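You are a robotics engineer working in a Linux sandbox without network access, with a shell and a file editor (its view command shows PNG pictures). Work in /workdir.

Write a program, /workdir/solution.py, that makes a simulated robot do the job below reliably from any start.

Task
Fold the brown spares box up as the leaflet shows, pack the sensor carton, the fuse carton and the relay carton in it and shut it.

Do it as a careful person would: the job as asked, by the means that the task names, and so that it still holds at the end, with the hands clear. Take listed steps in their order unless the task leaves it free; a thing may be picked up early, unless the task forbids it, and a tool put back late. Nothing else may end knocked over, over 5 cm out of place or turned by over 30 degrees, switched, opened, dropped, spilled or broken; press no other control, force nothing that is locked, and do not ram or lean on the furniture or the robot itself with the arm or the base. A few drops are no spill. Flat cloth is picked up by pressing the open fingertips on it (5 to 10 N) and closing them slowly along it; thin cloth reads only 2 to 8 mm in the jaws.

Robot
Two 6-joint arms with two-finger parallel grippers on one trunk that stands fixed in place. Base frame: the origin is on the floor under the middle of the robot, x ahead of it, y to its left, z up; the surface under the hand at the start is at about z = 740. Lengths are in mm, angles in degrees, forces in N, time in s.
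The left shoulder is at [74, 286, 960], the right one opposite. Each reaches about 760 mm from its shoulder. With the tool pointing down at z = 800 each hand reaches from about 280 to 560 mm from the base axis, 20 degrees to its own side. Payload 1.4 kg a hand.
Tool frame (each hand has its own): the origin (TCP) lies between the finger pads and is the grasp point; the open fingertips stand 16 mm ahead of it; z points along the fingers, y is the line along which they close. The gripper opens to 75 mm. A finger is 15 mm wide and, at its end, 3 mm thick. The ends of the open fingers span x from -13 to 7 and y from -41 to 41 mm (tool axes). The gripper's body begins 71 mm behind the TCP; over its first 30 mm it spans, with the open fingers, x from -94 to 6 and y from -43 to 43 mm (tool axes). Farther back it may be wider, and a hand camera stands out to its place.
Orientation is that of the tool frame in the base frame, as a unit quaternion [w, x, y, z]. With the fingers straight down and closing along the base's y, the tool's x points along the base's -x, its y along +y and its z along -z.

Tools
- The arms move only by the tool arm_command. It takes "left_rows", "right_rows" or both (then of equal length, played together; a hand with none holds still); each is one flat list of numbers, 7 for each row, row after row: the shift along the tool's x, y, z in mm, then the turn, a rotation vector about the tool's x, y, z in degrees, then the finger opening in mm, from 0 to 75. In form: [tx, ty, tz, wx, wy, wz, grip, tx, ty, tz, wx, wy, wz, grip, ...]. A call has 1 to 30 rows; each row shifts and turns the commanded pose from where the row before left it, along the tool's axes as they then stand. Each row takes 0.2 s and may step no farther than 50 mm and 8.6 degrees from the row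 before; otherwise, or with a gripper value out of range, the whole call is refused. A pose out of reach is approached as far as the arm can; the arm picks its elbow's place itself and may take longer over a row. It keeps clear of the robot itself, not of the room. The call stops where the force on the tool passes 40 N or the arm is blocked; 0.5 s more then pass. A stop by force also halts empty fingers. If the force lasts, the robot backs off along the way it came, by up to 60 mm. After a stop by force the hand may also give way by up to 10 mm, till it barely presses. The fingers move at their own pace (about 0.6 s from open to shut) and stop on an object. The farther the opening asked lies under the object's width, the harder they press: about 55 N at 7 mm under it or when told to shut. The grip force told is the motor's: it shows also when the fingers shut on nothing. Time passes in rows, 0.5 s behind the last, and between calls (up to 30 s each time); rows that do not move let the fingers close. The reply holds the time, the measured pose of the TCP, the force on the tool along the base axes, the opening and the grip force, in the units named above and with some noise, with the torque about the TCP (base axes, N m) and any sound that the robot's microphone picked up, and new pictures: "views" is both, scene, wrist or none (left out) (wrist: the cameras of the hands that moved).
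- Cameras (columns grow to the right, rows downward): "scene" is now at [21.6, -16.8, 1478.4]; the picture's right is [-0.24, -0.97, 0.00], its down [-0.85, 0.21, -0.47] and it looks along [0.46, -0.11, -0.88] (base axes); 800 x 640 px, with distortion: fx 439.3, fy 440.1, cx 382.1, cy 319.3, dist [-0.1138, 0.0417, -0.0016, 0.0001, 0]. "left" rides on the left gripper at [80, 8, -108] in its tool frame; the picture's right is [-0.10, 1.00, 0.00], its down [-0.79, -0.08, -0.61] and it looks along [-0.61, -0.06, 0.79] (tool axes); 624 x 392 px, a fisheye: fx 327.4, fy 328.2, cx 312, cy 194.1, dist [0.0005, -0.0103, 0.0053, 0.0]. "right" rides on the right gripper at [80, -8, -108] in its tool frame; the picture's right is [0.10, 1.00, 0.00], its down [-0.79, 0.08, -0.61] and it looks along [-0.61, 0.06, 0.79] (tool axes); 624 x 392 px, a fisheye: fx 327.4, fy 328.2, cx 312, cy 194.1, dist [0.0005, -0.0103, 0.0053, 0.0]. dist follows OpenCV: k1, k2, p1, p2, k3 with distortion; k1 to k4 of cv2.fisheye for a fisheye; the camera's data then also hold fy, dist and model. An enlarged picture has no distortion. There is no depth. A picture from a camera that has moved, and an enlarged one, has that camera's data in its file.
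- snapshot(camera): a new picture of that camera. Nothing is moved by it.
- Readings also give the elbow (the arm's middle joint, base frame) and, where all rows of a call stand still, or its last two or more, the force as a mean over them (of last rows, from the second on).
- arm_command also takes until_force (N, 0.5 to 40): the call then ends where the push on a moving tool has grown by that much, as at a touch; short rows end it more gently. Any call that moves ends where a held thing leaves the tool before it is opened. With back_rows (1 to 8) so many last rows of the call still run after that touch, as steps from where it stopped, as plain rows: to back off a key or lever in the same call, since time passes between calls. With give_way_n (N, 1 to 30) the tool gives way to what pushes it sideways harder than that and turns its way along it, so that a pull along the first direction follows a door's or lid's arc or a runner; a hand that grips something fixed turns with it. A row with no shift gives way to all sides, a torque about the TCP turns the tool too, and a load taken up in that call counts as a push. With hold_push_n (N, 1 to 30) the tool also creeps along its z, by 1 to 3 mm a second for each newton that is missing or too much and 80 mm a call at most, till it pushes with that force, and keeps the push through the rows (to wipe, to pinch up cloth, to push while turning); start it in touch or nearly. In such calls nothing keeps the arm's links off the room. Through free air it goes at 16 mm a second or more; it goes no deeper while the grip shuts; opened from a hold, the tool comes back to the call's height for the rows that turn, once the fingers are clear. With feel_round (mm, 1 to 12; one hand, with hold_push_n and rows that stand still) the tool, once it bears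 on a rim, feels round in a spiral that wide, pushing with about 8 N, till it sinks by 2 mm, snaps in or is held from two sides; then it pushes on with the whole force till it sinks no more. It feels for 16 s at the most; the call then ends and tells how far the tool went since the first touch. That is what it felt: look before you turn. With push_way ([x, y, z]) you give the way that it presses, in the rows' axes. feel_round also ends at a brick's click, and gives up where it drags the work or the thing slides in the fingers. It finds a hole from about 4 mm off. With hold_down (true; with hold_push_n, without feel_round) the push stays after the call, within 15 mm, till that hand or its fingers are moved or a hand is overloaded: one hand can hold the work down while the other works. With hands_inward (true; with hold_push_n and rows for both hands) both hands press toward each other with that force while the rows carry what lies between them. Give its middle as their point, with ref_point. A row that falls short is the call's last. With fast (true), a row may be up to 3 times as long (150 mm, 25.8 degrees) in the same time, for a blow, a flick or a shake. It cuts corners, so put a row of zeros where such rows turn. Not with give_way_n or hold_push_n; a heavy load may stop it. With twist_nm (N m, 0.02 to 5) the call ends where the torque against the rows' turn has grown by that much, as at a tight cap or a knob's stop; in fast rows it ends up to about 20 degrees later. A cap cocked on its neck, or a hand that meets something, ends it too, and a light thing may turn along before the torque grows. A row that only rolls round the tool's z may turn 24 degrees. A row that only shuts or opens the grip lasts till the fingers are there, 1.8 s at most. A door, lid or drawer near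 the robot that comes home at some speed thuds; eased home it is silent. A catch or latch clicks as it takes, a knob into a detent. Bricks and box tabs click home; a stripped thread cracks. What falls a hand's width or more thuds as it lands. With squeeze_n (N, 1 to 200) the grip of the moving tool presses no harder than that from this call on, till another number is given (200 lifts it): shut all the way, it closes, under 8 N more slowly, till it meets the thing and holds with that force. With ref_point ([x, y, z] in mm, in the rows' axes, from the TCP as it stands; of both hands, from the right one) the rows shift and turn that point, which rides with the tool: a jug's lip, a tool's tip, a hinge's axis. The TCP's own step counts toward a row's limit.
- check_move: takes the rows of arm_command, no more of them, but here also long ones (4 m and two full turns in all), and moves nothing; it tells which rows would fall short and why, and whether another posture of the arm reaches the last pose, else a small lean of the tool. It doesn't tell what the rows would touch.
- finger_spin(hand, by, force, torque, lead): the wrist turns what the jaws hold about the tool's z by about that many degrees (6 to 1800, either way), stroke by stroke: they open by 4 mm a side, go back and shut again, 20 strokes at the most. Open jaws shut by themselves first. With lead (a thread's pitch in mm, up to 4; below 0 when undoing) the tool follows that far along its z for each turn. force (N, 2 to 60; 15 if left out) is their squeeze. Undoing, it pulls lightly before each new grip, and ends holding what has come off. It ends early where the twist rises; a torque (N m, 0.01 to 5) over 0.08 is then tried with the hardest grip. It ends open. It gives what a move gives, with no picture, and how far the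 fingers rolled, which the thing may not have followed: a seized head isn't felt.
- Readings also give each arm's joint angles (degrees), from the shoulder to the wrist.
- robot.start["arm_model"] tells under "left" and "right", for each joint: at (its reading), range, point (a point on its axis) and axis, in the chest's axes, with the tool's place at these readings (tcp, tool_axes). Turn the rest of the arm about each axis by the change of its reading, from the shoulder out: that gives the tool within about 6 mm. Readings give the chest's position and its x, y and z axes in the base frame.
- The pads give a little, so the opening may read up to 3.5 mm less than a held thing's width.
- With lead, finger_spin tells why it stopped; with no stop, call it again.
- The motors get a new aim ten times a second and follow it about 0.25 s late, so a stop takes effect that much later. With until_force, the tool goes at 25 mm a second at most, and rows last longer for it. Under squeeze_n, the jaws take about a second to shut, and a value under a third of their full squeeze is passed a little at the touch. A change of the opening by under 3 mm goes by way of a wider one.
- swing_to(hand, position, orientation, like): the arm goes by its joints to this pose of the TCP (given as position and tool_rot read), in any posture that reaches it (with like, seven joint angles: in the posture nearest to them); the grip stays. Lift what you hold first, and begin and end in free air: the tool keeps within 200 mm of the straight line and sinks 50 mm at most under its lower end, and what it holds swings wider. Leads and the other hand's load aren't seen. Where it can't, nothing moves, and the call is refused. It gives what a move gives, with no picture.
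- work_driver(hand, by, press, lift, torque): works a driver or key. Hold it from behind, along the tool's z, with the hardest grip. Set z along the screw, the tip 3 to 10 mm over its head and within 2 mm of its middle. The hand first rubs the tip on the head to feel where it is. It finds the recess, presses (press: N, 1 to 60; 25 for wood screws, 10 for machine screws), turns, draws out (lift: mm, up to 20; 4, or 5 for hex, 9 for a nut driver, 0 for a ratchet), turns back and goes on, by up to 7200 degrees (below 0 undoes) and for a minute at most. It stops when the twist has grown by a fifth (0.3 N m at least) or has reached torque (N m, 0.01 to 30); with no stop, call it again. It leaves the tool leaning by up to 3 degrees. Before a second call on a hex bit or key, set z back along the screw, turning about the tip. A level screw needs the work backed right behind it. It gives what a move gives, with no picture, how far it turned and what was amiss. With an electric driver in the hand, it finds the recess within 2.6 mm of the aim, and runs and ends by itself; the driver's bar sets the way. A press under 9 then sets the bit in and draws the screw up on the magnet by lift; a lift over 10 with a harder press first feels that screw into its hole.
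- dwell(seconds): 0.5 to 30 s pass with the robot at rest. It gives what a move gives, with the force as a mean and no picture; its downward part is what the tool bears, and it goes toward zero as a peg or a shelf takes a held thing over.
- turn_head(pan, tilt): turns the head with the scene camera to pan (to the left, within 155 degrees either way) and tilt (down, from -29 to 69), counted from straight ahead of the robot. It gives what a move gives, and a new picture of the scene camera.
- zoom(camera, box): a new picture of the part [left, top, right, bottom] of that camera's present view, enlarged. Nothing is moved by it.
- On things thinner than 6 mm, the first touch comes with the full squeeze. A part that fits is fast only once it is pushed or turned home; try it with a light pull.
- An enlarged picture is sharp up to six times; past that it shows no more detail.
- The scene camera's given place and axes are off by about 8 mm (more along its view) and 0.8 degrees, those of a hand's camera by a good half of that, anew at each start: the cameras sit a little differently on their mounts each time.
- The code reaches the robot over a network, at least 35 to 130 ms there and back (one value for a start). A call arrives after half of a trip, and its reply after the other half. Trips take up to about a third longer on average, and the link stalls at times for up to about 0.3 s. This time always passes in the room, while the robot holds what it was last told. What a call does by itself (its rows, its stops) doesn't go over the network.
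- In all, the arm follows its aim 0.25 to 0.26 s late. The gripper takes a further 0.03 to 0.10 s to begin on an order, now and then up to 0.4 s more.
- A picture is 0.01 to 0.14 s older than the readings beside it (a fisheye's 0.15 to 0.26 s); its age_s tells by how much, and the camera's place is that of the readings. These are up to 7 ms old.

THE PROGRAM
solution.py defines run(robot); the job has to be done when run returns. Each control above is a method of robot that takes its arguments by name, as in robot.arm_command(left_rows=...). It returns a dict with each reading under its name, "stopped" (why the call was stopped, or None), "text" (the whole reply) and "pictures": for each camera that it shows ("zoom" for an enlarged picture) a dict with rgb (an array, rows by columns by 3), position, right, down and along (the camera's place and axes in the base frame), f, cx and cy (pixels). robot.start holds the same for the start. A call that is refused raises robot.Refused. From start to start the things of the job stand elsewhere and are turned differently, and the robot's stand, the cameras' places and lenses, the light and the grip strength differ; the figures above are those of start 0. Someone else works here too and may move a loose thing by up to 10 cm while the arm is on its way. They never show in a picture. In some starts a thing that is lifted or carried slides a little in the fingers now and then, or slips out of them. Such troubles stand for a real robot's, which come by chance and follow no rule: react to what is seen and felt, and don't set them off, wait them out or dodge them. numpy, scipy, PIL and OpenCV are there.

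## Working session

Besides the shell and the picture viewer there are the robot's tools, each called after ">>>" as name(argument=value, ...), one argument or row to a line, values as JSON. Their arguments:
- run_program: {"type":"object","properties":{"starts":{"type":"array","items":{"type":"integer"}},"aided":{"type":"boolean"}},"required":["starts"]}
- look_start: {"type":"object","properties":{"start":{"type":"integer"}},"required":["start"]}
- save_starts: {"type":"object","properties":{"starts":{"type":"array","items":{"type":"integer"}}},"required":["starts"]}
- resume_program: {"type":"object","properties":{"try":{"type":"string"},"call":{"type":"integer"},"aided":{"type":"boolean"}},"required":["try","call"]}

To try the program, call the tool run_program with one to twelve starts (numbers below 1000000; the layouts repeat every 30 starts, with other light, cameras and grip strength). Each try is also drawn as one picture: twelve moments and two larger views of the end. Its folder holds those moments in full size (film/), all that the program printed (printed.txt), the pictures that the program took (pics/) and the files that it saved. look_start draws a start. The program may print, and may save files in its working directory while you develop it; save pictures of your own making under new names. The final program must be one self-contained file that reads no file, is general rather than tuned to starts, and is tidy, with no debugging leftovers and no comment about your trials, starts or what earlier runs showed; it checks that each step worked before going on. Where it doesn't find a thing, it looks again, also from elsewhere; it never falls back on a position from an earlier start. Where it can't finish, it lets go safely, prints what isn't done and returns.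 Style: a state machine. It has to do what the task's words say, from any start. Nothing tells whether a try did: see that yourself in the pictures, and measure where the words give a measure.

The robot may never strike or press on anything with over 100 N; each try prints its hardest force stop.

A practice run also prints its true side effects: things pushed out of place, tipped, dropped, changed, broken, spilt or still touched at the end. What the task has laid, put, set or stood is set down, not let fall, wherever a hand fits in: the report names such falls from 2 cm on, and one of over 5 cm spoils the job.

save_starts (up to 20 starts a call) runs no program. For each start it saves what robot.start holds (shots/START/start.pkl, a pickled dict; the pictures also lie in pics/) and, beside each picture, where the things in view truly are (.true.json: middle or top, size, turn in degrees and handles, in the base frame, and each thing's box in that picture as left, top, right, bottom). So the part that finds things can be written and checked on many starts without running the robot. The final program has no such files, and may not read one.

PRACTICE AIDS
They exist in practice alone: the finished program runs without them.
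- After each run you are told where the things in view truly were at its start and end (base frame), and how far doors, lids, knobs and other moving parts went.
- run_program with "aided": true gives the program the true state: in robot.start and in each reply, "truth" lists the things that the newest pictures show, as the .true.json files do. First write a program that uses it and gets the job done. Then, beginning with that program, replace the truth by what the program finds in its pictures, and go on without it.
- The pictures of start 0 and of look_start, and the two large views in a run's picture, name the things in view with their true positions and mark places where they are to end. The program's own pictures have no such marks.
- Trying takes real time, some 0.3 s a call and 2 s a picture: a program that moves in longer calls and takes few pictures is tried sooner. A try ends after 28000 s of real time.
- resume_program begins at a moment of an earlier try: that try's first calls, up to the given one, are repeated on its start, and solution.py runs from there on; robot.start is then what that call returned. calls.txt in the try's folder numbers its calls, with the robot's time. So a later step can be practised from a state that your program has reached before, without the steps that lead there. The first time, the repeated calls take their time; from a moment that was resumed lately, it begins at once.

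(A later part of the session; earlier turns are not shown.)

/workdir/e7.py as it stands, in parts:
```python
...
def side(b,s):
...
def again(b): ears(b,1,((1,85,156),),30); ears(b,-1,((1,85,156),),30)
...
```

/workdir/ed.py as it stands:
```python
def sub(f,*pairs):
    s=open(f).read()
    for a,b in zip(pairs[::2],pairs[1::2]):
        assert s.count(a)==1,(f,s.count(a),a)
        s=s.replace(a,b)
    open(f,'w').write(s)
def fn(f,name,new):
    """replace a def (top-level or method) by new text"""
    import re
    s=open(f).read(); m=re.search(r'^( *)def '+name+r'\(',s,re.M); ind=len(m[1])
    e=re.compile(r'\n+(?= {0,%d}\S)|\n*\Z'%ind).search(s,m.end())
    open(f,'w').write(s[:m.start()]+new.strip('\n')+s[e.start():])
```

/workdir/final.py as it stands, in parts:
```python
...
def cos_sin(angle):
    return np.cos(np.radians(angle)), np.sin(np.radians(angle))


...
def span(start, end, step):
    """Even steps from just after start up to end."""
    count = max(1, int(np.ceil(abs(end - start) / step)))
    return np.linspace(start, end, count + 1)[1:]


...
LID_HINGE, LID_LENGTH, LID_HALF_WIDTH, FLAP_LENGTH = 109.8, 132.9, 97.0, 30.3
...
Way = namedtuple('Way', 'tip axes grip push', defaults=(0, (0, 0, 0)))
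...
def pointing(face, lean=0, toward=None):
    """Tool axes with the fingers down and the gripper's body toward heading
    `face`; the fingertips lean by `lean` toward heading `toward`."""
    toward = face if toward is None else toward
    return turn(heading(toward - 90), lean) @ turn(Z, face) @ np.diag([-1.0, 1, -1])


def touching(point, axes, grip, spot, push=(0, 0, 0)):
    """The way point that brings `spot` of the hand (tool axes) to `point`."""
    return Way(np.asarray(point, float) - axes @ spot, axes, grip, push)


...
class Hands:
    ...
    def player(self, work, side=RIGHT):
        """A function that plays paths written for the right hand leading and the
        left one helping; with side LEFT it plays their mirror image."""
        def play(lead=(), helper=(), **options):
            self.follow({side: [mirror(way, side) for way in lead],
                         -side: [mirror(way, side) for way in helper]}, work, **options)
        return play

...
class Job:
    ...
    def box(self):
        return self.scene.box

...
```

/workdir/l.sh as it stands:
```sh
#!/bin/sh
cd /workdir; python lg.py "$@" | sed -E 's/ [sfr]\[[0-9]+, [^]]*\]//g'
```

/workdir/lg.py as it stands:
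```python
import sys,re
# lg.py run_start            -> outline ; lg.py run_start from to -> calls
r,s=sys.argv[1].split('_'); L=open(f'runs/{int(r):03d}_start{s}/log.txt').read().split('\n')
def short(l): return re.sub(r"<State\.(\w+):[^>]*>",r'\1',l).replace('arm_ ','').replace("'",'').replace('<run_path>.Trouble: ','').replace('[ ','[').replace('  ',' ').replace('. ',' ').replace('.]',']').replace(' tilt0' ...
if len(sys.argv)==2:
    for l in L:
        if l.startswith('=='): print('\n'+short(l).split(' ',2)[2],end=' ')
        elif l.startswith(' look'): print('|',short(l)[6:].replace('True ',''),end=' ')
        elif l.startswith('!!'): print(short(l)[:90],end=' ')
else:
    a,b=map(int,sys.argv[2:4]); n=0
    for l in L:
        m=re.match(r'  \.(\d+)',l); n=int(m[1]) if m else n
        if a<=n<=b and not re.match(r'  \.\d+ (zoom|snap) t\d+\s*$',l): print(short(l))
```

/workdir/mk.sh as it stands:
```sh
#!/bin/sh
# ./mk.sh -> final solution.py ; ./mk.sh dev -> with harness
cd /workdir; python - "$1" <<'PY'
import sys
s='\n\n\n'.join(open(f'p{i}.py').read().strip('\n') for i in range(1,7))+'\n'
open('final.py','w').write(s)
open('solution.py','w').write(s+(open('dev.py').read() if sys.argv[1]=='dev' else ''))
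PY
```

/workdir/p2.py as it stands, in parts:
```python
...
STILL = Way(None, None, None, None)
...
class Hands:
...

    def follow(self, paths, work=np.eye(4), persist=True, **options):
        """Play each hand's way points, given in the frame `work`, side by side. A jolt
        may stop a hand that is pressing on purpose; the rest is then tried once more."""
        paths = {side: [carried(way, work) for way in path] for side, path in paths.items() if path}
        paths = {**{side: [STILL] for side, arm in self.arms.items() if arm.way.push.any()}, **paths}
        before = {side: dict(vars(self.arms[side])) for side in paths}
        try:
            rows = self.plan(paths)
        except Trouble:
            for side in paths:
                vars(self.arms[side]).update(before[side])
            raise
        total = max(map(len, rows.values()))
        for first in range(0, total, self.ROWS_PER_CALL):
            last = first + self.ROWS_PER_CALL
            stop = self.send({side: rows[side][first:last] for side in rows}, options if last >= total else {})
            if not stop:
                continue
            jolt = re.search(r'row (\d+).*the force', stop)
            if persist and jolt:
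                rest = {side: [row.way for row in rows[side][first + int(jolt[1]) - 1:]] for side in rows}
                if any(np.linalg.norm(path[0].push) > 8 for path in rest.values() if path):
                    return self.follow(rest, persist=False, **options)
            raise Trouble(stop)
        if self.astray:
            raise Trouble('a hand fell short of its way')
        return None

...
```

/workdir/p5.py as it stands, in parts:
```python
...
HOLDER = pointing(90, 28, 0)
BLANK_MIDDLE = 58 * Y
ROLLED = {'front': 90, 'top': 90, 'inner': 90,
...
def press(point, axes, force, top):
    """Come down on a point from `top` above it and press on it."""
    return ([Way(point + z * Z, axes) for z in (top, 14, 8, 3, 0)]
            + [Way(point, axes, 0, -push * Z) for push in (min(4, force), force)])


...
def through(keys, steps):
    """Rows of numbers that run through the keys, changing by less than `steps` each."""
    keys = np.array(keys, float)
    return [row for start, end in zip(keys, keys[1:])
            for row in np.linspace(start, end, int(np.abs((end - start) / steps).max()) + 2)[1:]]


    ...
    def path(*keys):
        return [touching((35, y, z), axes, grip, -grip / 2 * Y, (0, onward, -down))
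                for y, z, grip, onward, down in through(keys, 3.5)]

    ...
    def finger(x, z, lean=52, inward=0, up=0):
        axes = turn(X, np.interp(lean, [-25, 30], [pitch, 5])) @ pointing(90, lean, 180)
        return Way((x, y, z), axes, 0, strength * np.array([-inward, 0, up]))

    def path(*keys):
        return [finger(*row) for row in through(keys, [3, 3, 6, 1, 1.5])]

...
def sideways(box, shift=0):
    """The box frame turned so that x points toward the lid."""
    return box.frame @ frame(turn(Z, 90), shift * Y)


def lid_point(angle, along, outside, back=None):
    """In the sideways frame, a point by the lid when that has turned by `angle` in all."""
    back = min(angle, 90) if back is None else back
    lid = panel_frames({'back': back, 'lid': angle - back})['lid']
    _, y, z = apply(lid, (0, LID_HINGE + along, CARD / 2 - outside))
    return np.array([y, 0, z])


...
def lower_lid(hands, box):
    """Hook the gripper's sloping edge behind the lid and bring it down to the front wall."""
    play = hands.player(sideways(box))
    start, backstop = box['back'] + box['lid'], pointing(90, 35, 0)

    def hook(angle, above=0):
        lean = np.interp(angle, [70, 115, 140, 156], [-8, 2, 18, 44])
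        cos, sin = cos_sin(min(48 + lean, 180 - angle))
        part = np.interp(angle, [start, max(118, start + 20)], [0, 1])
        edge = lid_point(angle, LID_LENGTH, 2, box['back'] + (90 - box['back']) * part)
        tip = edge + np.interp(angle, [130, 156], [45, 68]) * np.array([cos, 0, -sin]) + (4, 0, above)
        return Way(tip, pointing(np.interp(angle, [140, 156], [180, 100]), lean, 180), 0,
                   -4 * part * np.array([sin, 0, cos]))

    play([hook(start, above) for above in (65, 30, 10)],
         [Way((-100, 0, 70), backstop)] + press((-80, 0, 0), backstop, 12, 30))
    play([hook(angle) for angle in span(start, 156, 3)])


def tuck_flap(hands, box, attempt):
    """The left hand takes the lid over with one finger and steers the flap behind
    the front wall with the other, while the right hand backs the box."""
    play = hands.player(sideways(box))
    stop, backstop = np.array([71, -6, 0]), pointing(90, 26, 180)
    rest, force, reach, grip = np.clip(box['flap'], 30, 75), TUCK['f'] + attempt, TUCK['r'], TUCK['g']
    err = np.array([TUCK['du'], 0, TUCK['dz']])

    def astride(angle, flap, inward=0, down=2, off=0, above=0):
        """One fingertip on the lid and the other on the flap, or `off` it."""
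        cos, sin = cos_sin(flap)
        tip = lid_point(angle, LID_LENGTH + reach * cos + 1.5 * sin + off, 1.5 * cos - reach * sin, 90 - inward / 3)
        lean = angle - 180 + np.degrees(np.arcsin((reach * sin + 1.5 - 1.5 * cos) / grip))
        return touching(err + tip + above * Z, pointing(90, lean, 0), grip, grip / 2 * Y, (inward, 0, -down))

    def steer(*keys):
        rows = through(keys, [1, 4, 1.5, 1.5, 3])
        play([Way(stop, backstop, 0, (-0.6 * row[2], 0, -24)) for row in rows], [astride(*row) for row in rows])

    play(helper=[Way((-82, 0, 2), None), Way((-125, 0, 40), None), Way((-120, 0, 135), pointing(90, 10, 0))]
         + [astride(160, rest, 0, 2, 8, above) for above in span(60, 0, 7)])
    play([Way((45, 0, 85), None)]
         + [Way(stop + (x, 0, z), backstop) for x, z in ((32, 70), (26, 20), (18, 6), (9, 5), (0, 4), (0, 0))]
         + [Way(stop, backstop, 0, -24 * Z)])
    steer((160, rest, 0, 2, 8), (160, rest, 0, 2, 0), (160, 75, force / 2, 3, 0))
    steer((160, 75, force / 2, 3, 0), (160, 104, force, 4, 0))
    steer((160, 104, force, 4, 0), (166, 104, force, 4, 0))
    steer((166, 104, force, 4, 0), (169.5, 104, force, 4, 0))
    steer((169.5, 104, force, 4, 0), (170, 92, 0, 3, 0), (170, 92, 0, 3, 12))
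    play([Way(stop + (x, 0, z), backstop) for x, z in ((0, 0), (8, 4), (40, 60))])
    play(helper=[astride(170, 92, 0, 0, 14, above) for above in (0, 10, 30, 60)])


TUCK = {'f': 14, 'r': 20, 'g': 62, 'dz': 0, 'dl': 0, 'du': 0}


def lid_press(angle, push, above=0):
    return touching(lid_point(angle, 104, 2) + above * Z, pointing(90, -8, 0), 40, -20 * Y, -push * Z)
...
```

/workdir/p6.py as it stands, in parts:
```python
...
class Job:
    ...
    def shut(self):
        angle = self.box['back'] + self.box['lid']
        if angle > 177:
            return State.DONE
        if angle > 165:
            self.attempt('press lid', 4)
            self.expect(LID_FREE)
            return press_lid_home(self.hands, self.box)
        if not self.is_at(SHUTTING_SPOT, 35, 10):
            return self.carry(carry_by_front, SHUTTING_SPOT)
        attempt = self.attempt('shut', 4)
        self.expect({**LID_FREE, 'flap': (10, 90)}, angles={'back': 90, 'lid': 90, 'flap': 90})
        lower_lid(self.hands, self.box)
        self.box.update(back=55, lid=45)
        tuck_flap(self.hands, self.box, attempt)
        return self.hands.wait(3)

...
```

>>> resume_program(
  try="071_start32",
  call=218,
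  aided=true,
)

```text
start 32: the program ran to its end; ended at 762 s after 29 calls; force stops 0; side effects: spares box lid is still touched; picture: runs/077_start32/film.png
truly, at the start (base frame, mm): brown spares box middle [403.0, -2.0, 741.0], turned 2.0 degrees; sensor carton middle [341.0, 378.0, 752.0], turned -14.0 degrees; brown spares box inside top [403.0, 0.0, 743.0], turned 2.0 degrees; fuse carton middle [317.0, -222.0, 750.0], turned 34.0 degrees; relay carton middle [570.0, -187.0, 753.0], turned -65.0 degrees; brown spares box inner wall middle [407.0, -137.0, 741.0], turned to 0.0 degrees (shut 90.0, open 0.0); brown spares box wall top middle [407.0, -115.0, 741.0], turned to -0.0 degrees (shut 90.0, open 0.0); brown spares box front wall middle [406.0, -93.0, 741.0], turned to -0.0 degrees (shut 90.0, open 0.0); brown spares box left front ear middle [286.0, -97.0, 741.0], turned to 0.0 degrees (shut 90.0, open 0.0); brown spares box left back ear middle [280.0, 84.0, 741.0], turned to 0.0 degrees (shut 90.0, open 0.0); brown spares box left lid wing middle [287.0, 173.0, 741.0], turned to 0.0 degrees (shut 90.0, open 0.0); brown spares box back wall middle [400.0, 89.0, 741.0], turned to -0.0 degrees (shut 90.0, open 0.0); brown spares box lid middle [398.0, 174.0, 741.0], turned to 0.0 degrees (shut 90.0, open 0.0); brown spares box left side middle [283.0, -6.0, 741.0], turned to 0.0 degrees (shut 90.0, open 0.0); brown spares box right front ear middle [526.0, -90.0, 741.0], turned to 0.0 degrees (shut 90.0, open 0.0); brown spares box lid flap middle [395.0, 255.0, 741.0], turned to 0.0 degrees (shut 90.0, open 0.0)
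truly, at the end (base frame, mm): brown spares box middle [370.0, -19.0, 741.0], turned -172.0 degrees; sensor carton middle [430.0, -4.0, 755.0], turned -172.0 degrees; brown spares box inside top [370.0, -20.0, 743.0], turned -172.0 degrees; fuse carton middle [370.0, -18.0, 753.0], turned 7.0 degrees; relay carton middle [312.0, -25.0, 756.0], turned -171.0 degrees; brown spares box lid flap middle [365.0, 20.0, 859.0], turned to 41.5 degrees (shut 90.0, open 0.0); brown spares box back wall middle [381.0, -94.0, 760.0], turned to 76.5 degrees (shut 90.0, open 0.0); brown spares box wall top middle [361.0, 49.0, 780.0], turned to 89.5 degrees (shut 90.0, open 0.0); brown spares box lid middle [374.0, -46.0, 819.0], turned to 65.5 degrees (shut 90.0, open 0.0); brown spares box right back ear middle [301.0, -97.0, 760.0], turned to 89.0 degrees (shut 90.0, open 0.0); brown spares box inner wall middle [361.0, 45.0, 761.0], turned to 89.4 degrees (shut 90.0, open 0.0); brown spares box front wall middle [360.0, 53.0, 761.0], turned to 89.2 degrees (shut 90.0, open 0.0); brown spares box left lid wing middle [467.0, -23.0, 810.0], turned to 98.1 degrees (shut 90.0, open 0.0); brown spares box right lid wing middle [279.0, -49.0, 810.0], turned to 99.0 degrees (shut 90.0, open 0.0); brown spares box left side middle [470.0, -5.0, 761.0], turned to 91.1 degrees (shut 90.0, open 0.0); brown spares box right side middle [270.0, -32.0, 761.0], turned to 92.0 degrees (shut 90.0, open 0.0)
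truly, parts that move: brown spares box inner wall turns from 90 (shut) to 0 (open) degrees: 0 at the start, 0 to 89.4 on the way, 89.4 at the end; brown spares box wall top turns from 90 (shut) to 0 (open) degrees: -0 at the start, -0 to 89.7 on the way, 89.5 at the end; brown spares box front wall turns from 90 (shut) to 0 (open) degrees: -0 at the start, -0 to 89.2 on the way, 89.2 at the end; brown spares box left front ear turns from 90 (shut) to 0 (open) degrees: 0 at the start, 0 to 0 on the way, 0 at the end; brown spares box left back ear turns from 90 (shut) to 0 (open) degrees: 0 at the start, 0 to 90.1 on the way, 89.1 at the end; brown spares box left lid wing turns from 90 (shut) to 0 (open) degrees: 0 at the start, 0 to 99.9 on the way, 98.1 at the end; brown spares box back wall turns from 90 (shut) to 0 (open) degrees: -0 at the start, -0 to 90.7 on the way, 76.5 at the end; brown spares box lid turns from 90 (shut) to 0 (open) degrees: 0 at the start, 0 to 89.8 on the way, 65.5 at the end
Not done: shutting the lid
SHUT t762 {'clear': 2, 'slide': 2, '(wing, 1)': 2, '(wing, -1)': 2, 'shut': 2}
```

```bash
cd /workdir && ./l.sh 77_32 223 260
```

```text
 .223 t689 r[3 12 70] e[3 -5 2] F[1 0 5] g0/43 l[4 -84 -2] e[4 -4 -2] F[0 -4 14] g0/44 L=57 box[374 -12 -86]
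 .224 t694 r[4 12 66] e[4 -5 -2] F[0 0 3] g0/43 l[3 -53 80] e[3 -5 4] F[0 0 3] g62/0 L=67 box[374 -13 -86]
 .225 t698 r[4 70 -3] e[-2 -1 -3] F[1 3 23] g0/42 l[3 -52 79] e[3 -4 3] F[0 -1 4] g62/0
 .226 t700 r[5 70 -3] e[-1 -1 -3] F[1 7 22] g0/42 l[2 -35 68] e[2 -1 -2] F[-6 2 2] g62/1 BW=85 L=80 LF=56 box[375 -20 -86]
 .227 t703 r[5 69 -3] e[-1 -2 -3] F[0 10 21] g0/43 l[7 -22 71] e[7 1 6] F[5 -13 3] g62/3 L=82 LF=48 box[373 -20 -85]
 .228 t705 r[5 68 -3] e[-1 -3 -3] F[1 9 23] g0/42 l[13 -25 57] e[13 0 2] F[-5 0 3] g62/4 L=89 LF=39
 .229 t706 r[5 68 -3] e[-1 -3 -3] F[1 11 23] g0/42 l[13 -25 56] e[13 1 7] F[-5 -1 5] g62/3 LF=31
 .230 t710 r[5 70 -3] e[-1 -1 -3] F[1 5 23] g0/43 l[7 -36 55] e[7 9 4] F[-2 5 3] g62/0 BW=91 L=86 LF=28
 .231 t712 r[2 108 60] e[-4 -3 0] F[1 0 -2] g0/43 l[7 -36 55] e[7 9 5] F[-3 5 4] g62/0 
 .232 t714 l[0 -42 111] e[0 5 0] F[0 0 -2] g62/0 BW=78 L=66 LF=40
 .233 dwel t717 BW=75
 .234 t719 r[25 166 219] e[-3 -3 -1] F[1 -1 -2] g0/43 l[11 -158 220] e[-1 -3 -1] F[0 0 -2] g0/44 LBE=87 RBE=88 BW=51 L=52 box[373 -19 -85]
 look True 0.98 [390 -20 -85] [16 -1 -0] BW=54/51 L=49/52 LF=37/40
== SHUT shut 1 t719 ck233
 .236 t726 r[-3 95 142] e[-3 -4 3] F[0 0 3] g0/43 l[4 -83 -2] e[4 -3 -2] F[0 -2 13] g0/44 
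 .237 t733 r[-1 13 65] e[-1 -4 -3] F[0 0 3] g0/43 l[4 -83 -2] e[4 -3 -2] F[0 -2 12] g0/44 BW=84 L=75 box[373 -20 -85]
 .238 t738 r[0 13 63] e[0 -4 -5] F[-1 0 2] g0/42 l[3 -50 80] e[3 0 1] F[0 -1 3] g62/0 L=78
 .239 t742 r[6 73 -3] e[0 2 -3] F[0 4 21] g0/43 l[2 -49 79] e[2 0 0] F[0 -1 2] g62/0 box[373 -18 -85]
 .240 t745 r[6 72 -2] e[0 1 -2] F[3 7 23] g0/43 l[4 -32 66] e[4 1 -3] F[-5 2 1] g62/1 L=81 LF=56 box[373 -19 -85]
 .241 t747 r[6 71 -2] e[0 0 -2] F[3 10 23] g0/42 l[9 -19 72] e[9 4 7] F[5 -14 2] g63/4 L=86 LF=52 box[371 -19 -82] tilt5
 .242 t749 r[6 71 -2] e[0 0 -2] F[2 10 23] g0/42 l[9 -25 57] e[9 -1 2] F[-5 -1 3] g63/3 BW=86 L=88 LF=45 box[370 -19 -82]
 .243 t751 r[6 71 -2] e[0 0 -2] F[1 11 22] g0/43 l[9 -23 57] e[9 3 8] F[-5 -2 5] g63/4 LF=33
 .244 t755 r[6 72 -2] e[0 1 -2] F[1 5 25] g0/42 l[5 -38 55] e[5 7 4] F[-2 5 0] g62/0 BW=90 L=86
 .245 t757 r[4 108 57] e[-2 -3 -3] F[1 0 -3] g0/42 l[3 -45 51] e[3 0 1] F[-2 2 1] g62/0 LF=41
 .246 t758 l[-1 -45 110] e[-1 2 -1] F[0 1 -2] g62/0 BW=76 L=65
 .247 dwel t762 
```

```bash
cd /workdir && cat > /tmp/e.py <<'EOF'
from ed import *
fn('p5.py','tuck_flap','''def tuck_flap(hands, box, attempt):
    """The left hand takes the lid over with one finger. The other bends the flap by
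    its edge, then steers it in by its face, while the right hand backs the box."""
    play = hands.player(sideways(box))
    stop, backstop = np.array([71, -6, 0]), pointing(90, 25, 180)
    force, reach = TUCK['f'] + attempt, TUCK['r']
    err = np.array([TUCK['du'], 0, TUCK['dz']])

    def by_edge(x, z, inward=0, down=2, grip=75):
        return touching(err + (x, 0, z), pointing(90, 10, 0), grip, grip / 2 * Y, (inward, 0, -down))

    def by_face(angle, flap, inward=0, down=2, off=0, above=0, grip=TUCK['g']):
        cos, sin = cos_sin(flap)
        tip = lid_point(angle, LID_LENGTH + reach * cos + 1.5 * sin + off, 1.5 * cos - reach * sin, 90 - inward / 3)
        lean = angle - 180 + np.degrees(np.arcsin((reach * sin + 1.5 - 1.5 * cos) / grip))
        return touching(err + tip + above * Z, pointing(90, lean, 0), grip, grip / 2 * Y, (inward, 0, -down))

    def steer(hold, *keys):
        rows = through(keys, [4, 4, 1.5, 1.5] if hold is by_edge else [1, 4, 1.5, 1.5, 3])
        play([Way(stop, backstop, 0, (-0.6 * row[2], 0, -24)) for row in rows], [hold(*row) for row in rows])

    play(helper=[Way((-82, 0, 2), None), Way((-125, 0, 40), None), by_edge(-120, 135, 0, 0, 0), by_edge(-95, 125)]
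         + [by_edge(-95, z) for z in span(95, 50, 6)])
    play([Way((45, 0, 85), None)]
         + [Way(stop + (x, 0, z), backstop) for x, z in ((32, 70), (26, 20), (18, 6), (9, 5), (0, 4), (0, 0))]
         + [Way(stop, backstop, 0, -24 * Z)])
    steer(by_edge, (-95, 50, 0, 2), (-82, 48, 0, 2), (-57, 46, 10, 4), (-50, 45, 13, 7))
    steer(by_edge, (-50, 45, 13, 7), (-75, 50, 0, 2), (-100, 58, 0, 2))
    steer(by_face, (160, 65, 0, 2, 26), (160, 65, 0, 2, 0))
    steer(by_face, (160, 65, 0, 2, 0), (160, 85, force / 2, 3, 0))
    steer(by_face, (160, 85, force / 2, 3, 0), (160, 104, force, 4, 0))
    steer(by_face, (160, 104, force, 4, 0), (166, 104, force, 4, 0))
    steer(by_face, (166, 104, force, 4, 0), (170, 104, force, 4, 0))
    steer(by_face, (170, 104, force, 4, 0), (170.5, 92, 0, 3, 0), (170.5, 92, 0, 3, 14))
    play([Way(stop + (x, 0, z), backstop) for x, z in ((0, 0), (8, 4), (40, 60))])
    play(helper=[by_face(170.5, 92, 0, 0, 16, above) for above in (0, 10, 30, 60)])
''')
sub('p5.py',"TUCK = {'f': 14, 'r': 20, 'g': 62,","TUCK = {'f': 14, 'r': 20, 'g': 50,")
EOF
PYTHONPATH=. python /tmp/e.py; sed -i 's/"tmax":722/"tmax":700/' cfg.json; ./mk.sh dev
```

```text
(no output)
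```

>>> resume_program(
  try="071_start32",
  call=218,
  aided=true,
)

```text
start 32: the program ran to its end; ended at 714 s after 13 calls; force stops 0; side effects: spares box lid is still touched; picture: runs/078_start32/film.png
truly, at the start (base frame, mm): brown spares box middle [403.0, -2.0, 741.0], turned 2.0 degrees; sensor carton middle [341.0, 378.0, 752.0], turned -14.0 degrees; brown spares box inside top [403.0, 0.0, 743.0], turned 2.0 degrees; fuse carton middle [317.0, -222.0, 750.0], turned 34.0 degrees; relay carton middle [570.0, -187.0, 753.0], turned -65.0 degrees; brown spares box inner wall middle [407.0, -137.0, 741.0], turned to 0.0 degrees (shut 90.0, open 0.0); brown spares box wall top middle [407.0, -115.0, 741.0], turned to -0.0 degrees (shut 90.0, open 0.0); brown spares box front wall middle [406.0, -93.0, 741.0], turned to -0.0 degrees (shut 90.0, open 0.0); brown spares box left front ear middle [286.0, -97.0, 741.0], turned to 0.0 degrees (shut 90.0, open 0.0); brown spares box left back ear middle [280.0, 84.0, 741.0], turned to 0.0 degrees (shut 90.0, open 0.0); brown spares box left lid wing middle [287.0, 173.0, 741.0], turned to 0.0 degrees (shut 90.0, open 0.0); brown spares box back wall middle [400.0, 89.0, 741.0], turned to -0.0 degrees (shut 90.0, open 0.0); brown spares box lid middle [398.0, 174.0, 741.0], turned to 0.0 degrees (shut 90.0, open 0.0); brown spares box left side middle [283.0, -6.0, 741.0], turned to 0.0 degrees (shut 90.0, open 0.0); brown spares box right front ear middle [526.0, -90.0, 741.0], turned to 0.0 degrees (shut 90.0, open 0.0); brown spares box lid flap middle [395.0, 255.0, 741.0], turned to 0.0 degrees (shut 90.0, open 0.0)
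truly, at the end (base frame, mm): brown spares box middle [378.0, 8.0, 741.0], turned -177.0 degrees; sensor carton middle [439.0, 19.0, 755.0], turned -177.0 degrees; brown spares box inside top [378.0, 7.0, 743.0], turned -177.0 degrees; fuse carton middle [378.0, 10.0, 753.0], turned 2.0 degrees; relay carton middle [320.0, 8.0, 756.0], turned -176.0 degrees; brown spares box lid flap middle [379.0, -12.0, 898.0], turned to 59.4 degrees (shut 90.0, open 0.0); brown spares box lid middle [381.0, -54.0, 836.0], turned to 52.3 degrees (shut 90.0, open 0.0); brown spares box right lid wing middle [286.0, -45.0, 832.0], turned to 100.2 degrees (shut 90.0, open 0.0); brown spares box back wall middle [382.0, -72.0, 758.0], turned to 62.0 degrees (shut 90.0, open 0.0); brown spares box left lid wing middle [475.0, -35.0, 832.0], turned to 99.6 degrees (shut 90.0, open 0.0); brown spares box wall top middle [374.0, 77.0, 780.0], turned to 89.5 degrees (shut 90.0, open 0.0); brown spares box right back ear middle [302.0, -65.0, 760.0], turned to 88.4 degrees (shut 90.0, open 0.0); brown spares box inner wall middle [375.0, 73.0, 761.0], turned to 89.4 degrees (shut 90.0, open 0.0); brown spares box front wall middle [374.0, 80.0, 761.0], turned to 89.2 degrees (shut 90.0, open 0.0); brown spares box left back ear middle [461.0, -57.0, 760.0], turned to 87.9 degrees (shut 90.0, open 0.0); brown spares box right side middle [277.0, 3.0, 761.0], turned to 91.8 degrees (shut 90.0, open 0.0)
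truly, parts that move: brown spares box inner wall turns from 90 (shut) to 0 (open) degrees: 0 at the start, 0 to 89.4 on the way, 89.4 at the end; brown spares box wall top turns from 90 (shut) to 0 (open) degrees: -0 at the start, -0 to 89.7 on the way, 89.5 at the end; brown spares box front wall turns from 90 (shut) to 0 (open) degrees: -0 at the start, -0 to 89.9 on the way, 89.2 at the end; brown spares box left front ear turns from 90 (shut) to 0 (open) degrees: 0 at the start, 0 to 0 on the way, 0 at the end; brown spares box left back ear turns from 90 (shut) to 0 (open) degrees: 0 at the start, 0 to 90.1 on the way, 87.9 at the end; brown spares box left lid wing turns from 90 (shut) to 0 (open) degrees: 0 at the start, 0 to 99.9 on the way, 99.6 at the end; brown spares box back wall turns from 90 (shut) to 0 (open) degrees: -0 at the start, -0 to 90.7 on the way, 62 at the end; brown spares box lid turns from 90 (shut) to 0 (open) degrees: 0 at the start, 0 to 81.7 on the way, 52.3 at the end
Trouble while shutting the lid: stopped in row 5 (left hand): the held thing left the tool; the commanded pose is now the measured one
Not done: shutting the lid
SHUT t714 {'clear': 2, 'slide': 2, '(wing, 1)': 2, '(wing, -1)': 2}
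```

```bash
cd /workdir && ./l.sh 78_32 224 260
```

```text
 .224 t694 r[4 13 66] e[4 -4 -2] F[-1 0 2] g0/43 l[3 -61 58] e[3 -2 1] F[0 0 4] g75/0 L=75 box[374 -13 -86]
 .225 t698 r[5 70 -3] e[-1 -1 -3] F[1 3 23] g0/42 l[3 -60 57] e[3 -2 0] F[-1 -1 3] g75/0 
 .226 t701 r[6 69 -2] e[0 -2 -2] F[2 9 22] g0/42 l[2 -26 63] e[2 -13 12] F[4 -18 10] g75/0 BW=85 L=82 LF=69 box[375 -21 -87] tilt7
 .227 t705 r[5 70 -3] e[-1 -1 -3] F[1 5 22] g0/43 l[1 -58 60] e[1 5 -4] F[-4 4 0] g75/0 BW=91 L=74 LF=48 box[375 -18 -87]
 .228 t708 r[5 70 -3] e[-1 -1 -3] F[1 4 23] g0/42 l[-1 -35 92] e[-1 9 19] F[4 -6 7] g52/11 BW=78 L=67 LF=84 box[378 -11 -88]
 .229 t710 r[6 69 -3] e[0 -2 -3] F[1 8 23] g0/42 l[-1 -25 91] e[-1 12 21] F[-4 -3 8] g51/6 LF=87 box[379 -20 -87]
 .230 t712 r[5 69 -1] e[-1 -2 -1] F[-1 2 2] g0/43 l[-2 -14 88] e[-2 15 20] F[-4 4 1] g50/3 !stopped in row 5 (left hand): the held thing left the tool; the commanded pose is now the measured one LF=111
!! TROUBLE stopped in row 5 (left hand): the held thing left the tool; the commanded pose is now the measured one
 .231 t714 r[5 83 111] e[0 -3 1] F[2 -1 -3] g20/0 l[-2 -20 130] e[0 0 2] F[1 1 -2] g70/0 LBE=88 BW=62 L=52 LF=59 box[378  8 -87]
== SHUT (trouble, SHUT) 0 t714 ck218
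```

```bash
cd /workdir && cat > /tmp/e.py <<'EOF'
from ed import *
fn('p5.py','tuck_flap','''def astride(angle, flap, along, reach, inward=0, down=2, off=0, above=0):
    """One fingertip on the lid, `along` it, and the other `reach` down the outside of
    the flap, or that far past its edge; the hand may stand `off` and `above` there."""
    (cos, sin), lever, back = cos_sin(flap), min(reach, FLAP_LENGTH), 90 - min(inward, 4)
    on_flap = lid_point(angle, LID_LENGTH + lever * cos + 1.5 * sin, 1.5 * cos - lever * sin, back)
    gap = lid_point(angle, along, 2, back) - on_flap
    overhang = np.arcsin((reach - lever) / np.linalg.norm(gap))
    grip = np.linalg.norm(gap) * np.cos(overhang)
    axes = pointing(90, np.degrees(np.arctan2(gap[2], gap[0]) + overhang), 0)
    return touching(on_flap + gap + (-off + TUCK['du'], 0, above + off / 3 + TUCK['dz']), axes, grip, -grip / 2 * Y, (inward, 0, -down))


def pinch_flap(hands, box, angle):
    """The left hand takes the lid over and bends the flap to `angle` by closing its jaws."""
    play = hands.player(sideways(box))

    def jaws(flap, off=0, above=0):
        return astride(157, flap, 80, 44, 0, 2, off, above)

    play(helper=[Way((-82, 0, 2), None), Way((-125, 0, 40), None), Way((-120, 0, 135), pointing(90, 10, 0))]
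         + [jaws(47, 16, above) for above in span(60, 0, 7)])
    play([Way((45, 0, 85), None), Way((110, -6, 70), BACKSTOP)], [jaws(47, 16)] * 2 + [jaws(47, off) for off in span(16, -2, 3)])
    play(helper=[jaws(flap, -2) for flap in span(47, angle, 5)] + [STILL] * 6)
    play(helper=[jaws(flap) for flap in span(angle, 47, 8)] + [jaws(47, off) for off in (5, 10)])


def tuck_flap(hands, box, attempt):
    """One finger of the left hand holds the lid and the other steers the flap behind
    the front wall, while the right hand backs the box."""
    play = hands.player(sideways(box))
    stop, force = np.array([73, -6, 0]), TUCK['f'] + attempt

    def jaws(angle, flap, *more):
        return astride(angle, flap, TUCK['a'] - max(0, flap - 65) / 3.5, TUCK['r'], *more)

    def steer(*keys):
        rows = through(keys, [1, 4, 1.5, 1.5, 3])
        play([Way(stop, BACKSTOP, 0, (-0.6 * row[2], 0, -24)) for row in rows], [jaws(*row) for row in rows])

    play([Way(stop + (x, 0, z), BACKSTOP) for x, z in ((30, 20), (22, 6), (14, 5), (7, 5), (0, 4), (0, 0))]
         + [Way(stop, BACKSTOP, 0, -24 * Z)], [astride(159, 65, 80, TUCK['r'], 0, 2, 22), jaws(159, 65, 0, 2, 18)])
    steer((159, 65, 0, 2, 18), (159, 65, 0, 2, 0))
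    steer((159, 65, 0, 2, 0), (159, 85, force / 2, 3, 0))
    steer((159, 85, force / 2, 3, 0), (160, 104, force, 4, 0))
    steer((160, 104, force, 4, 0), (166, 104, force, 4, 0))
    steer((166, 104, force, 4, 0), (171, 104, force, 4, 0))
    steer((171, 104, force, 4, 0), (171, 92, 0, 3, 0), (171, 92, 0, 3, 14))
    play([Way(stop + (x, 0, z), BACKSTOP) for x, z in ((0, 0), (8, 4), (40, 60))])
    play(helper=[jaws(171, 92, 0, 0, 16, above) for above in (0, 10, 30, 60)])
''')
sub('p5.py',"TUCK = {'f': 14, 'r': 20, 'g': 50,","TUCK = {'f': 15, 'r': 18, 'a': 95,",
"BLANK_MIDDLE = 58","BACKSTOP = pointing(90, 20, 180)\nBLANK_MIDDLE = 58",
"[Way((-100, 0, 70), backstop)] + press((-80, 0, 0), backstop, 12, 30))","[Way((-105, 0, z), backstop) for z in (70, 8)] + press((-76, 0, 0), backstop, 12, 8)[2:])")
sub('p2.py',"""            jolt = re.search(r'row (\\d+).*the force', stop)
            if persist and jolt:
                rest = {side: [row.way for row in rows[side][first + int(jolt[1]) - 1:]] for side in rows}
                if any(np.linalg.norm(path[0].push) > 8 for path in rest.values() if path):
                    return self.follow(rest, persist=False, **options)
""","""            row = re.search(r'row (\\d+)', stop)
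            if row and retries:
                rest = {side: [row.way for row in rows[side][first + int(row[1]) - 1:]] for side in rows}
                pressing = any(np.linalg.norm(path[0].push) > 8 for path in rest.values() if path)
                if ('the force' in stop and pressing) or ('held thing left' in stop and not self.laden):
                    return self.follow(rest, retries=retries - 1, **options)
""","persist=True,","retries=2,",
"""side by side. A jolt
        may stop a hand that is pressing on purpose; the rest is then tried once more.""","""side by side. Where a
        jolt stops a hand that is pressing or bending card, the rest is tried again.""")
sub('p2.py',"row = re.search(r'row (\\d+)', stop)\n            if row and retries:","where = re.search(r'row (\\d+)', stop)\n            if where and retries:","int(row[1])","int(where[1])")
EOF
PYTHONPATH=. python /tmp/e.py; ./mk.sh dev
```

```text
(no output)
```

>>> resume_program(
  try="071_start32",
  call=218,
  aided=true,
)

```text
start 32: the program ran to its end; ended at 715 s after 14 calls; force stops 3, the hardest at 41 N; side effects: none; picture: runs/079_start32/film.png
truly, at the start (base frame, mm): brown spares box middle [403.0, -2.0, 741.0], turned 2.0 degrees; sensor carton middle [341.0, 378.0, 752.0], turned -14.0 degrees; brown spares box inside top [403.0, 0.0, 743.0], turned 2.0 degrees; fuse carton middle [317.0, -222.0, 750.0], turned 34.0 degrees; relay carton middle [570.0, -187.0, 753.0], turned -65.0 degrees; brown spares box inner wall middle [407.0, -137.0, 741.0], turned to 0.0 degrees (shut 90.0, open 0.0); brown spares box wall top middle [407.0, -115.0, 741.0], turned to -0.0 degrees (shut 90.0, open 0.0); brown spares box front wall middle [406.0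, -93.0, 741.0], turned to -0.0 degrees (shut 90.0, open 0.0); brown spares box left front ear middle [286.0, -97.0, 741.0], turned to 0.0 degrees (shut 90.0, open 0.0); brown spares box left back ear middle [280.0, 84.0, 741.0], turned to 0.0 degrees (shut 90.0, open 0.0); brown spares box left lid wing middle [287.0, 173.0, 741.0], turned to 0.0 degrees (shut 90.0, open 0.0); brown spares box back wall middle [400.0, 89.0, 741.0], turned to -0.0 degrees (shut 90.0, open 0.0); brown spares box lid middle [398.0, 174.0, 741.0], turned to 0.0 degrees (shut 90.0, open 0.0); brown spares box left side middle [283.0, -6.0, 741.0], turned to 0.0 degrees (shut 90.0, open 0.0); brown spares box right front ear middle [526.0, -90.0, 741.0], turned to 0.0 degrees (shut 90.0, open 0.0); brown spares box lid flap middle [395.0, 255.0, 741.0], turned to 0.0 degrees (shut 90.0, open 0.0)
truly, at the end (base frame, mm): brown spares box middle [378.0, -26.0, 741.0], turned -179.0 degrees; sensor carton middle [439.0, -17.0, 755.0], turned -179.0 degrees; brown spares box inside top [378.0, -27.0, 743.0], turned -179.0 degrees; fuse carton middle [377.0, -24.0, 753.0], turned 0.0 degrees; relay carton middle [319.0, -26.0, 756.0], turned -178.0 degrees; brown spares box lid flap middle [378.0, -82.0, 913.0], turned to 20.6 degrees (shut 90.0, open 0.0); brown spares box wall top middle [377.0, 43.0, 780.0], turned to 88.5 degrees (shut 90.0, open 0.0); brown spares box inner wall middle [377.0, 39.0, 761.0], turned to 90.5 degrees (shut 90.0, open 0.0); brown spares box front wall middle [377.0, 46.0, 761.0], turned to 89.2 degrees (shut 90.0, open 0.0); brown spares box lid middle [379.0, -106.0, 836.0], turned to 51.1 degrees (shut 90.0, open 0.0); brown spares box right front ear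 middle [299.0, 42.0, 760.0], turned to 89.5 degrees (shut 90.0, open 0.0); brown spares box right lid wing middle [284.0, -93.0, 836.0], turned to 100.3 degrees (shut 90.0, open 0.0); brown spares box left lid wing middle [473.0, -90.0, 836.0], turned to 99.7 degrees (shut 90.0, open 0.0); brown spares box right side middle [277.0, -27.0, 761.0], turned to 91.8 degrees (shut 90.0, open 0.0); brown spares box left side middle [479.0, -24.0, 761.0], turned to 91.1 degrees (shut 90.0, open 0.0); brown spares box right back ear middle [299.0, -96.0, 760.0], turned to 87.9 degrees (shut 90.0, open 0.0)
truly, parts that move: brown spares box inner wall turns from 90 (shut) to 0 (open) degrees: 0 at the start, 0 to 90.9 on the way, 90.5 at the end; brown spares box wall top turns from 90 (shut) to 0 (open) degrees: -0 at the start, -0 to 89.9 on the way, 88.5 at the end; brown spares box front wall turns from 90 (shut) to 0 (open) degrees: -0 at the start, -0 to 89.4 on the way, 89.2 at the end; brown spares box left front ear turns from 90 (shut) to 0 (open) degrees: 0 at the start, 0 to 0 on the way, 0 at the end; brown spares box left back ear turns from 90 (shut) to 0 (open) degrees: 0 at the start, 0 to 92.6 on the way, 87.4 at the end; brown spares box left lid wing turns from 90 (shut) to 0 (open) degrees: 0 at the start, 0 to 99.9 on the way, 99.7 at the end; brown spares box back wall turns from 90 (shut) to 0 (open) degrees: -0 at the start, -0 to 90.8 on the way, 52.1 at the end; brown spares box lid turns from 90 (shut) to 0 (open) degrees: 0 at the start, 0 to 87.8 on the way, 51.1 at the end
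Trouble while shutting the lid: stopped in row 3 (right hand): the force on the tool passed its limit at 40 N (the readings are from after the stop); the commanded pose is now the measured one
Not done: shutting the lid
SHUT t715 {'clear': 2, 'slide': 2, '(wing, 1)': 2, '(wing, -1)': 2, '(carry, <State.SHUT: shutting the lid>)': 2}
```

```bash
cd /workdir && ./l.sh 79_32 221 260
```

```text
 .221 t678 r[1 230 110] e[1 2 4] F[0 0 3] g0/42 l[2 -83 -2] e[2 -7 -2] F[3 -6 16] g0/44 BW=35 LF=58 box[374 -12 -87]
 .222 t685 r[4 19 95] e[4 2 27] F[-4 -2 2] g0/42 l[2 -83 -2] e[2 -7 -2] F[3 -7 15] g0/45 LBE=90 RBE=90 BW=91 L=40 LF=47 box[374 -12 -88]
 .223 t690 r[2 12 71] e[2 -5 3] F[0 0 4] g0/43 l[2 -83 -2] e[2 -7 -2] F[3 -7 16] g0/44 L=57 box[374 -13 -87]
 .224 t694 r[4 58 42] e[-2 -15 42] F[0 1 4] g0/0 l[1 -63 73] e[1 -4 -9] F[-1 0 -1] g50/0 !stopped in row 15 (right hand):  41 N  LBE=93 RBE=93 L=87 LF=14 b
 .225 t695 r[4 58 41] e[-2 -15 41] F[-2 1 6] g0/0 l[3 -62 74] e[3 -2 -8] F[0 -1 0] g50/0 !stopped in row 3 (right hand):  41 N  LF=5
 .226 t697 r[4 58 41] e[-2 -15 41] F[0 1 6] g0/0 l[2 -62 77] e[2 -3 -5] F[0 0 0] g50/0 !stopped in row 3 (right hand):  40 N  
!! TROUBLE stopped in row 3 (right hand):  40 N 
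 .227 t699 r[5 75 103] e[1 -1 -7] F[0 0 -3] g20/0 l[1 -61 118] e[0 1 1] F[0 0 -2] g70/0 LBE=88 RBE=89 BW=70 L=63 LF=21 box[377 -70 -88]
== SHUT (trouble, SHUT) 0 t699 ck218
 .228 t701 r[28 166 216] e[0 -2 -5] F[0 -1 -2] g0/44 l[8 -154 220] e[-5 0 -1] F[-5 1 2] g0/42 BW=52 L=51
 look True 0.98 [393 -70 -88] [16 -0 -0] BW=54/52 L=51/51 LF=17/21
== SHUT (carry, SHUT) 1 t701 ck227
 .230 t706 l[51 -372 202] e[-2 0 2] F[-5 -1 0] g0/42 
 .231 t711 r[4 -71 10] e[4 -3 -8] F[1 -1 3] g9/41 box[377 -69 -88]
 .232 t715 r[1 -121 184] e[2 -3 -24] F[-3 -2 -1] g32/0 box[378 -26 -89]
```

```bash
cd /workdir && cat > /tmp/e.py <<'EOF'
from ed import *
sub('p6.py',"        tuck_flap(self.hands, self.box, attempt)\n","        pinch_flap(self.hands, self.box, TUCK['p'])\n        tuck_flap(self.hands, self.box, attempt)\n")
sub('p5.py',"TUCK = {","TUCK = {'p': 120, ",
"""    play([hook(start, above) for above in (65, 30, 10)],
         [Way((-105, 0, z), backstop) for z in (70, 8)] + press((-76, 0, 0), backstop, 12, 8)[2:])
    play([hook(angle) for angle in span(start, 156, 3)])""",
"""    play([hook(start, 65)], [Way((-100, 0, 70), backstop), Way((-90, 0, 14), backstop)]
         + press((-76, 0, 0), backstop, 18, 14)[2:])
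    play([hook(start, above) for above in (30, 10)] + [hook(angle) for angle in span(start, 156, 3)])""")
sub('p2.py',"('the force' in stop and pressing)","('the force' in stop and pressing and retries > 1)")
EOF
PYTHONPATH=. python /tmp/e.py; ./mk.sh dev
```

```text
(no output)
```

>>> resume_program(
  try="071_start32",
  call=218,
  aided=true,
)

```text
start 32: the program ran to its end; ended at 733 s after 22 calls; force stops 0; side effects: spares box lid is still touched; picture: runs/080_start32/film.png
truly, at the start (base frame, mm): brown spares box middle [403.0, -2.0, 741.0], turned 2.0 degrees; sensor carton middle [341.0, 378.0, 752.0], turned -14.0 degrees; brown spares box inside top [403.0, 0.0, 743.0], turned 2.0 degrees; fuse carton middle [317.0, -222.0, 750.0], turned 34.0 degrees; relay carton middle [570.0, -187.0, 753.0], turned -65.0 degrees; brown spares box inner wall middle [407.0, -137.0, 741.0], turned to 0.0 degrees (shut 90.0, open 0.0); brown spares box wall top middle [407.0, -115.0, 741.0], turned to -0.0 degrees (shut 90.0, open 0.0); brown spares box front wall middle [406.0, -93.0, 741.0], turned to -0.0 degrees (shut 90.0, open 0.0); brown spares box left front ear middle [286.0, -97.0, 741.0], turned to 0.0 degrees (shut 90.0, open 0.0); brown spares box left back ear middle [280.0, 84.0, 741.0], turned to 0.0 degrees (shut 90.0, open 0.0); brown spares box left lid wing middle [287.0, 173.0, 741.0], turned to 0.0 degrees (shut 90.0, open 0.0); brown spares box back wall middle [400.0, 89.0, 741.0], turned to -0.0 degrees (shut 90.0, open 0.0); brown spares box lid middle [398.0, 174.0, 741.0], turned to 0.0 degrees (shut 90.0, open 0.0); brown spares box left side middle [283.0, -6.0, 741.0], turned to 0.0 degrees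 (shut 90.0, open 0.0); brown spares box right front ear middle [526.0, -90.0, 741.0], turned to 0.0 degrees (shut 90.0, open 0.0); brown spares box lid flap middle [395.0, 255.0, 741.0], turned to 0.0 degrees (shut 90.0, open 0.0)
truly, at the end (base frame, mm): brown spares box middle [381.0, 56.0, 741.0], turned -178.0 degrees; sensor carton middle [442.0, 61.0, 755.0], turned -179.0 degrees; brown spares box inside top [381.0, 55.0, 743.0], turned -178.0 degrees; fuse carton middle [381.0, 54.0, 753.0], turned 0.0 degrees; relay carton middle [323.0, 54.0, 756.0], turned -178.0 degrees; brown spares box lid flap middle [382.0, 35.0, 899.0], turned to 63.0 degrees (shut 90.0, open 0.0); brown spares box lid middle [383.0, -6.0, 837.0], turned to 49.9 degrees (shut 90.0, open 0.0); brown spares box right lid wing middle [288.0, 5.0, 834.0], turned to 100.4 degrees (shut 90.0, open 0.0); brown spares box left lid wing middle [477.0, 10.0, 834.0], turned to 99.7 degrees (shut 90.0, open 0.0); brown spares box back wall middle [383.0, -24.0, 759.0], turned to 63.3 degrees (shut 90.0, open 0.0); brown spares box wall top middle [379.0, 125.0, 780.0], turned to 89.6 degrees (shut 90.0, open 0.0); brown spares box right back ear middle [304.0, -15.0, 760.0], turned to 88.4 degrees (shut 90.0, open 0.0); brown spares box right side middle [280.0, 54.0, 761.0], turned to 91.8 degrees (shut 90.0, open 0.0); brown spares box inner wall middle [379.0, 121.0, 761.0], turned to 89.3 degrees (shut 90.0, open 0.0); brown spares box front wall middle [379.0, 128.0, 761.0], turned to 89.2 degrees (shut 90.0, open 0.0); brown spares box left back ear middle [462.0, -11.0, 760.0], turned to 88.0 degrees (shut 90.0, open 0.0)
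truly, parts that move: brown spares box inner wall turns from 90 (shut) to 0 (open) degrees: 0 at the start, 0 to 89.3 on the way, 89.3 at the end; brown spares box wall top turns from 90 (shut) to 0 (open) degrees: -0 at the start, -0 to 89.7 on the way, 89.6 at the end; brown spares box front wall turns from 90 (shut) to 0 (open) degrees: -0 at the start, -0 to 89.2 on the way, 89.2 at the end; brown spares box left front ear turns from 90 (shut) to 0 (open) degrees: 0 at the start, 0 to 0 on the way, 0 at the end; brown spares box left back ear turns from 90 (shut) to 0 (open) degrees: 0 at the start, 0 to 106.1 on the way, 88 at the end; brown spares box left lid wing turns from 90 (shut) to 0 (open) degrees: 0 at the start, 0 to 99.9 on the way, 99.7 at the end; brown spares box back wall turns from 90 (shut) to 0 (open) degrees: -0 at the start, -0 to 90.7 on the way, 63.3 at the end; brown spares box lid turns from 90 (shut) to 0 (open) degrees: 0 at the start, 0 to 76.3 on the way, 49.9 at the end
Not done: shutting the lid
SHUT t733 {'clear': 2, 'slide': 2, '(wing, 1)': 2, '(wing, -1)': 2}
```

```bash
cd /workdir && ./l.sh 80_32 221 260
```

```text
 .221 t678 r[-2 226 161] e[-2 -3 0] F[-5 -2 0] g0/44 l[3 -79 -2] e[3 -3 -2] F[3 -5 19] g0/44 
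 .222 t684 r[2 24 110] e[2 7 42] F[-3 -1 2] g0/44 l[3 -79 -2] e[3 -3 -2] F[3 -6 18] g0/44 RBE=90 BW=91 L=33 box[374 -17 -87]
 .223 t689 r[0 12 70] e[0 -5 2] F[0 0 4] g0/45 l[3 -79 -2] e[3 -3 -2] F[2 -6 19] g0/44 LBE=90 L=60 box[374 -18 -87]
 .224 t694 r[2 13 65] e[2 -4 -3] F[0 0 3] g0/45 l[3 -59 78] e[3 -3 2] F[-1 0 3] g75/0 L=66
 .225 t698 r[10 109 67] e[4 -1 -3] F[0 -1 -1] g0/44 l[1 -43 71] e[1 -6 2] F[5 -6 2] g75/0 L=68 box[374 -19 -87]
 .226 t701 l[0 -23 61] e[0 -3 0] F[1 -2 1] g51/3 !stopped in row 16 (left hand): the held thing left the tool; the commanded pose is now the measured one BW=84 L=74 LF=106 r[316, -
 .227 t703 l[0 -19 63] e[0 0 2] F[-4 0 3] g47/4 LF=113
 .228 t706 l[-4 -37 74] e[-4 13 1] F[-6 6 2] g75/0 BW=89 L=63 LF=60
 .229 t708 r[13 84 0] e[7 11 0] F[-1 -1 -1] g0/44 l[-7 -31 96] e[-7 29 14] F[3 -3 0] g53/5 !stopped in row 7 (left hand): the held thing left the tool; the commanded pose is now the measured one BW=84 L=49 LF=108 s[438, 16, 755, -
 .230 t709 r[14 87 1] e[8 14 1] F[0 1 0] g0/45 l[-8 -27 100] e[-8 33 18] F[0 -1 0] g50/5 !stopped in row 2 (left hand): the held thing left the tool; the commanded pose is now the measured one BW=79 f[378, 
 .231 t712 r[5 76 -3] e[-1 3 -3] F[3 4 23] g0/44 l[-9 -25 97] e[-9 35 15] F[0 2 7] g49/11 BW=70 L=58 LF=103 box[378 13 -87]
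 .232 t714 r[5 76 -3] e[-1 3 -3] F[2 2 23] g0/44 l[-9 -16 94] e[-9 25 18] F[5 -4 5] g51/6 LBE=88 RBE=88 BW=54 L=68 LF=98 box[379 22 -87]
 .233 t716 r[5 75 -2] e[-1 2 -2] F[-2 5 24] g0/44 l[-6 0 92] e[-6 34 19] F[-1 0 2] g50/0 BW=57 L=56 LF=65 box[378 22 -87]
 .234 t718 r[5 74 -2] e[-1 1 -2] F[1 9 23] g0/45 l[1 22 82] e[1 51 13] F[4 -6 2] g50/0 BW=49 LF=86
 .235 t720 r[5 74 -2] e[-1 1 -2] F[1 10 23] g0/45 l[0 21 77] e[0 52 19] F[-6 3 3] g50/0 BW=43 L=67
 .236 t722 r[5 74 -2] e[-1 1 -2] F[0 10 23] g0/44 l[1 17 71] e[1 50 22] F[-4 4 2] g50/0 BW=40 L=76
 .237 t726 r[5 76 -3] e[-1 3 -3] F[-1 3 24] g0/44 l[-4 -26 66] e[-4 27 12] F[-4 5 4] g50/2 LBE=104 RBE=103 BW=46 LF=77 box[382 48 -87]
 .238 t728 r[3 113 59] e[-3 0 -1] F[-1 0 -2] g0/44 l[-4 -27 66] e[-4 26 12] F[-4 5 4] g50/2 RBE=105
 .239 t730 l[0 -48 114] e[0 7 -1] F[1 1 -3] g50/0 LBE=88 RBE=88 BW=63 L=50 LF=63 box[381 56 -88]
 .240 dwel t733 
```

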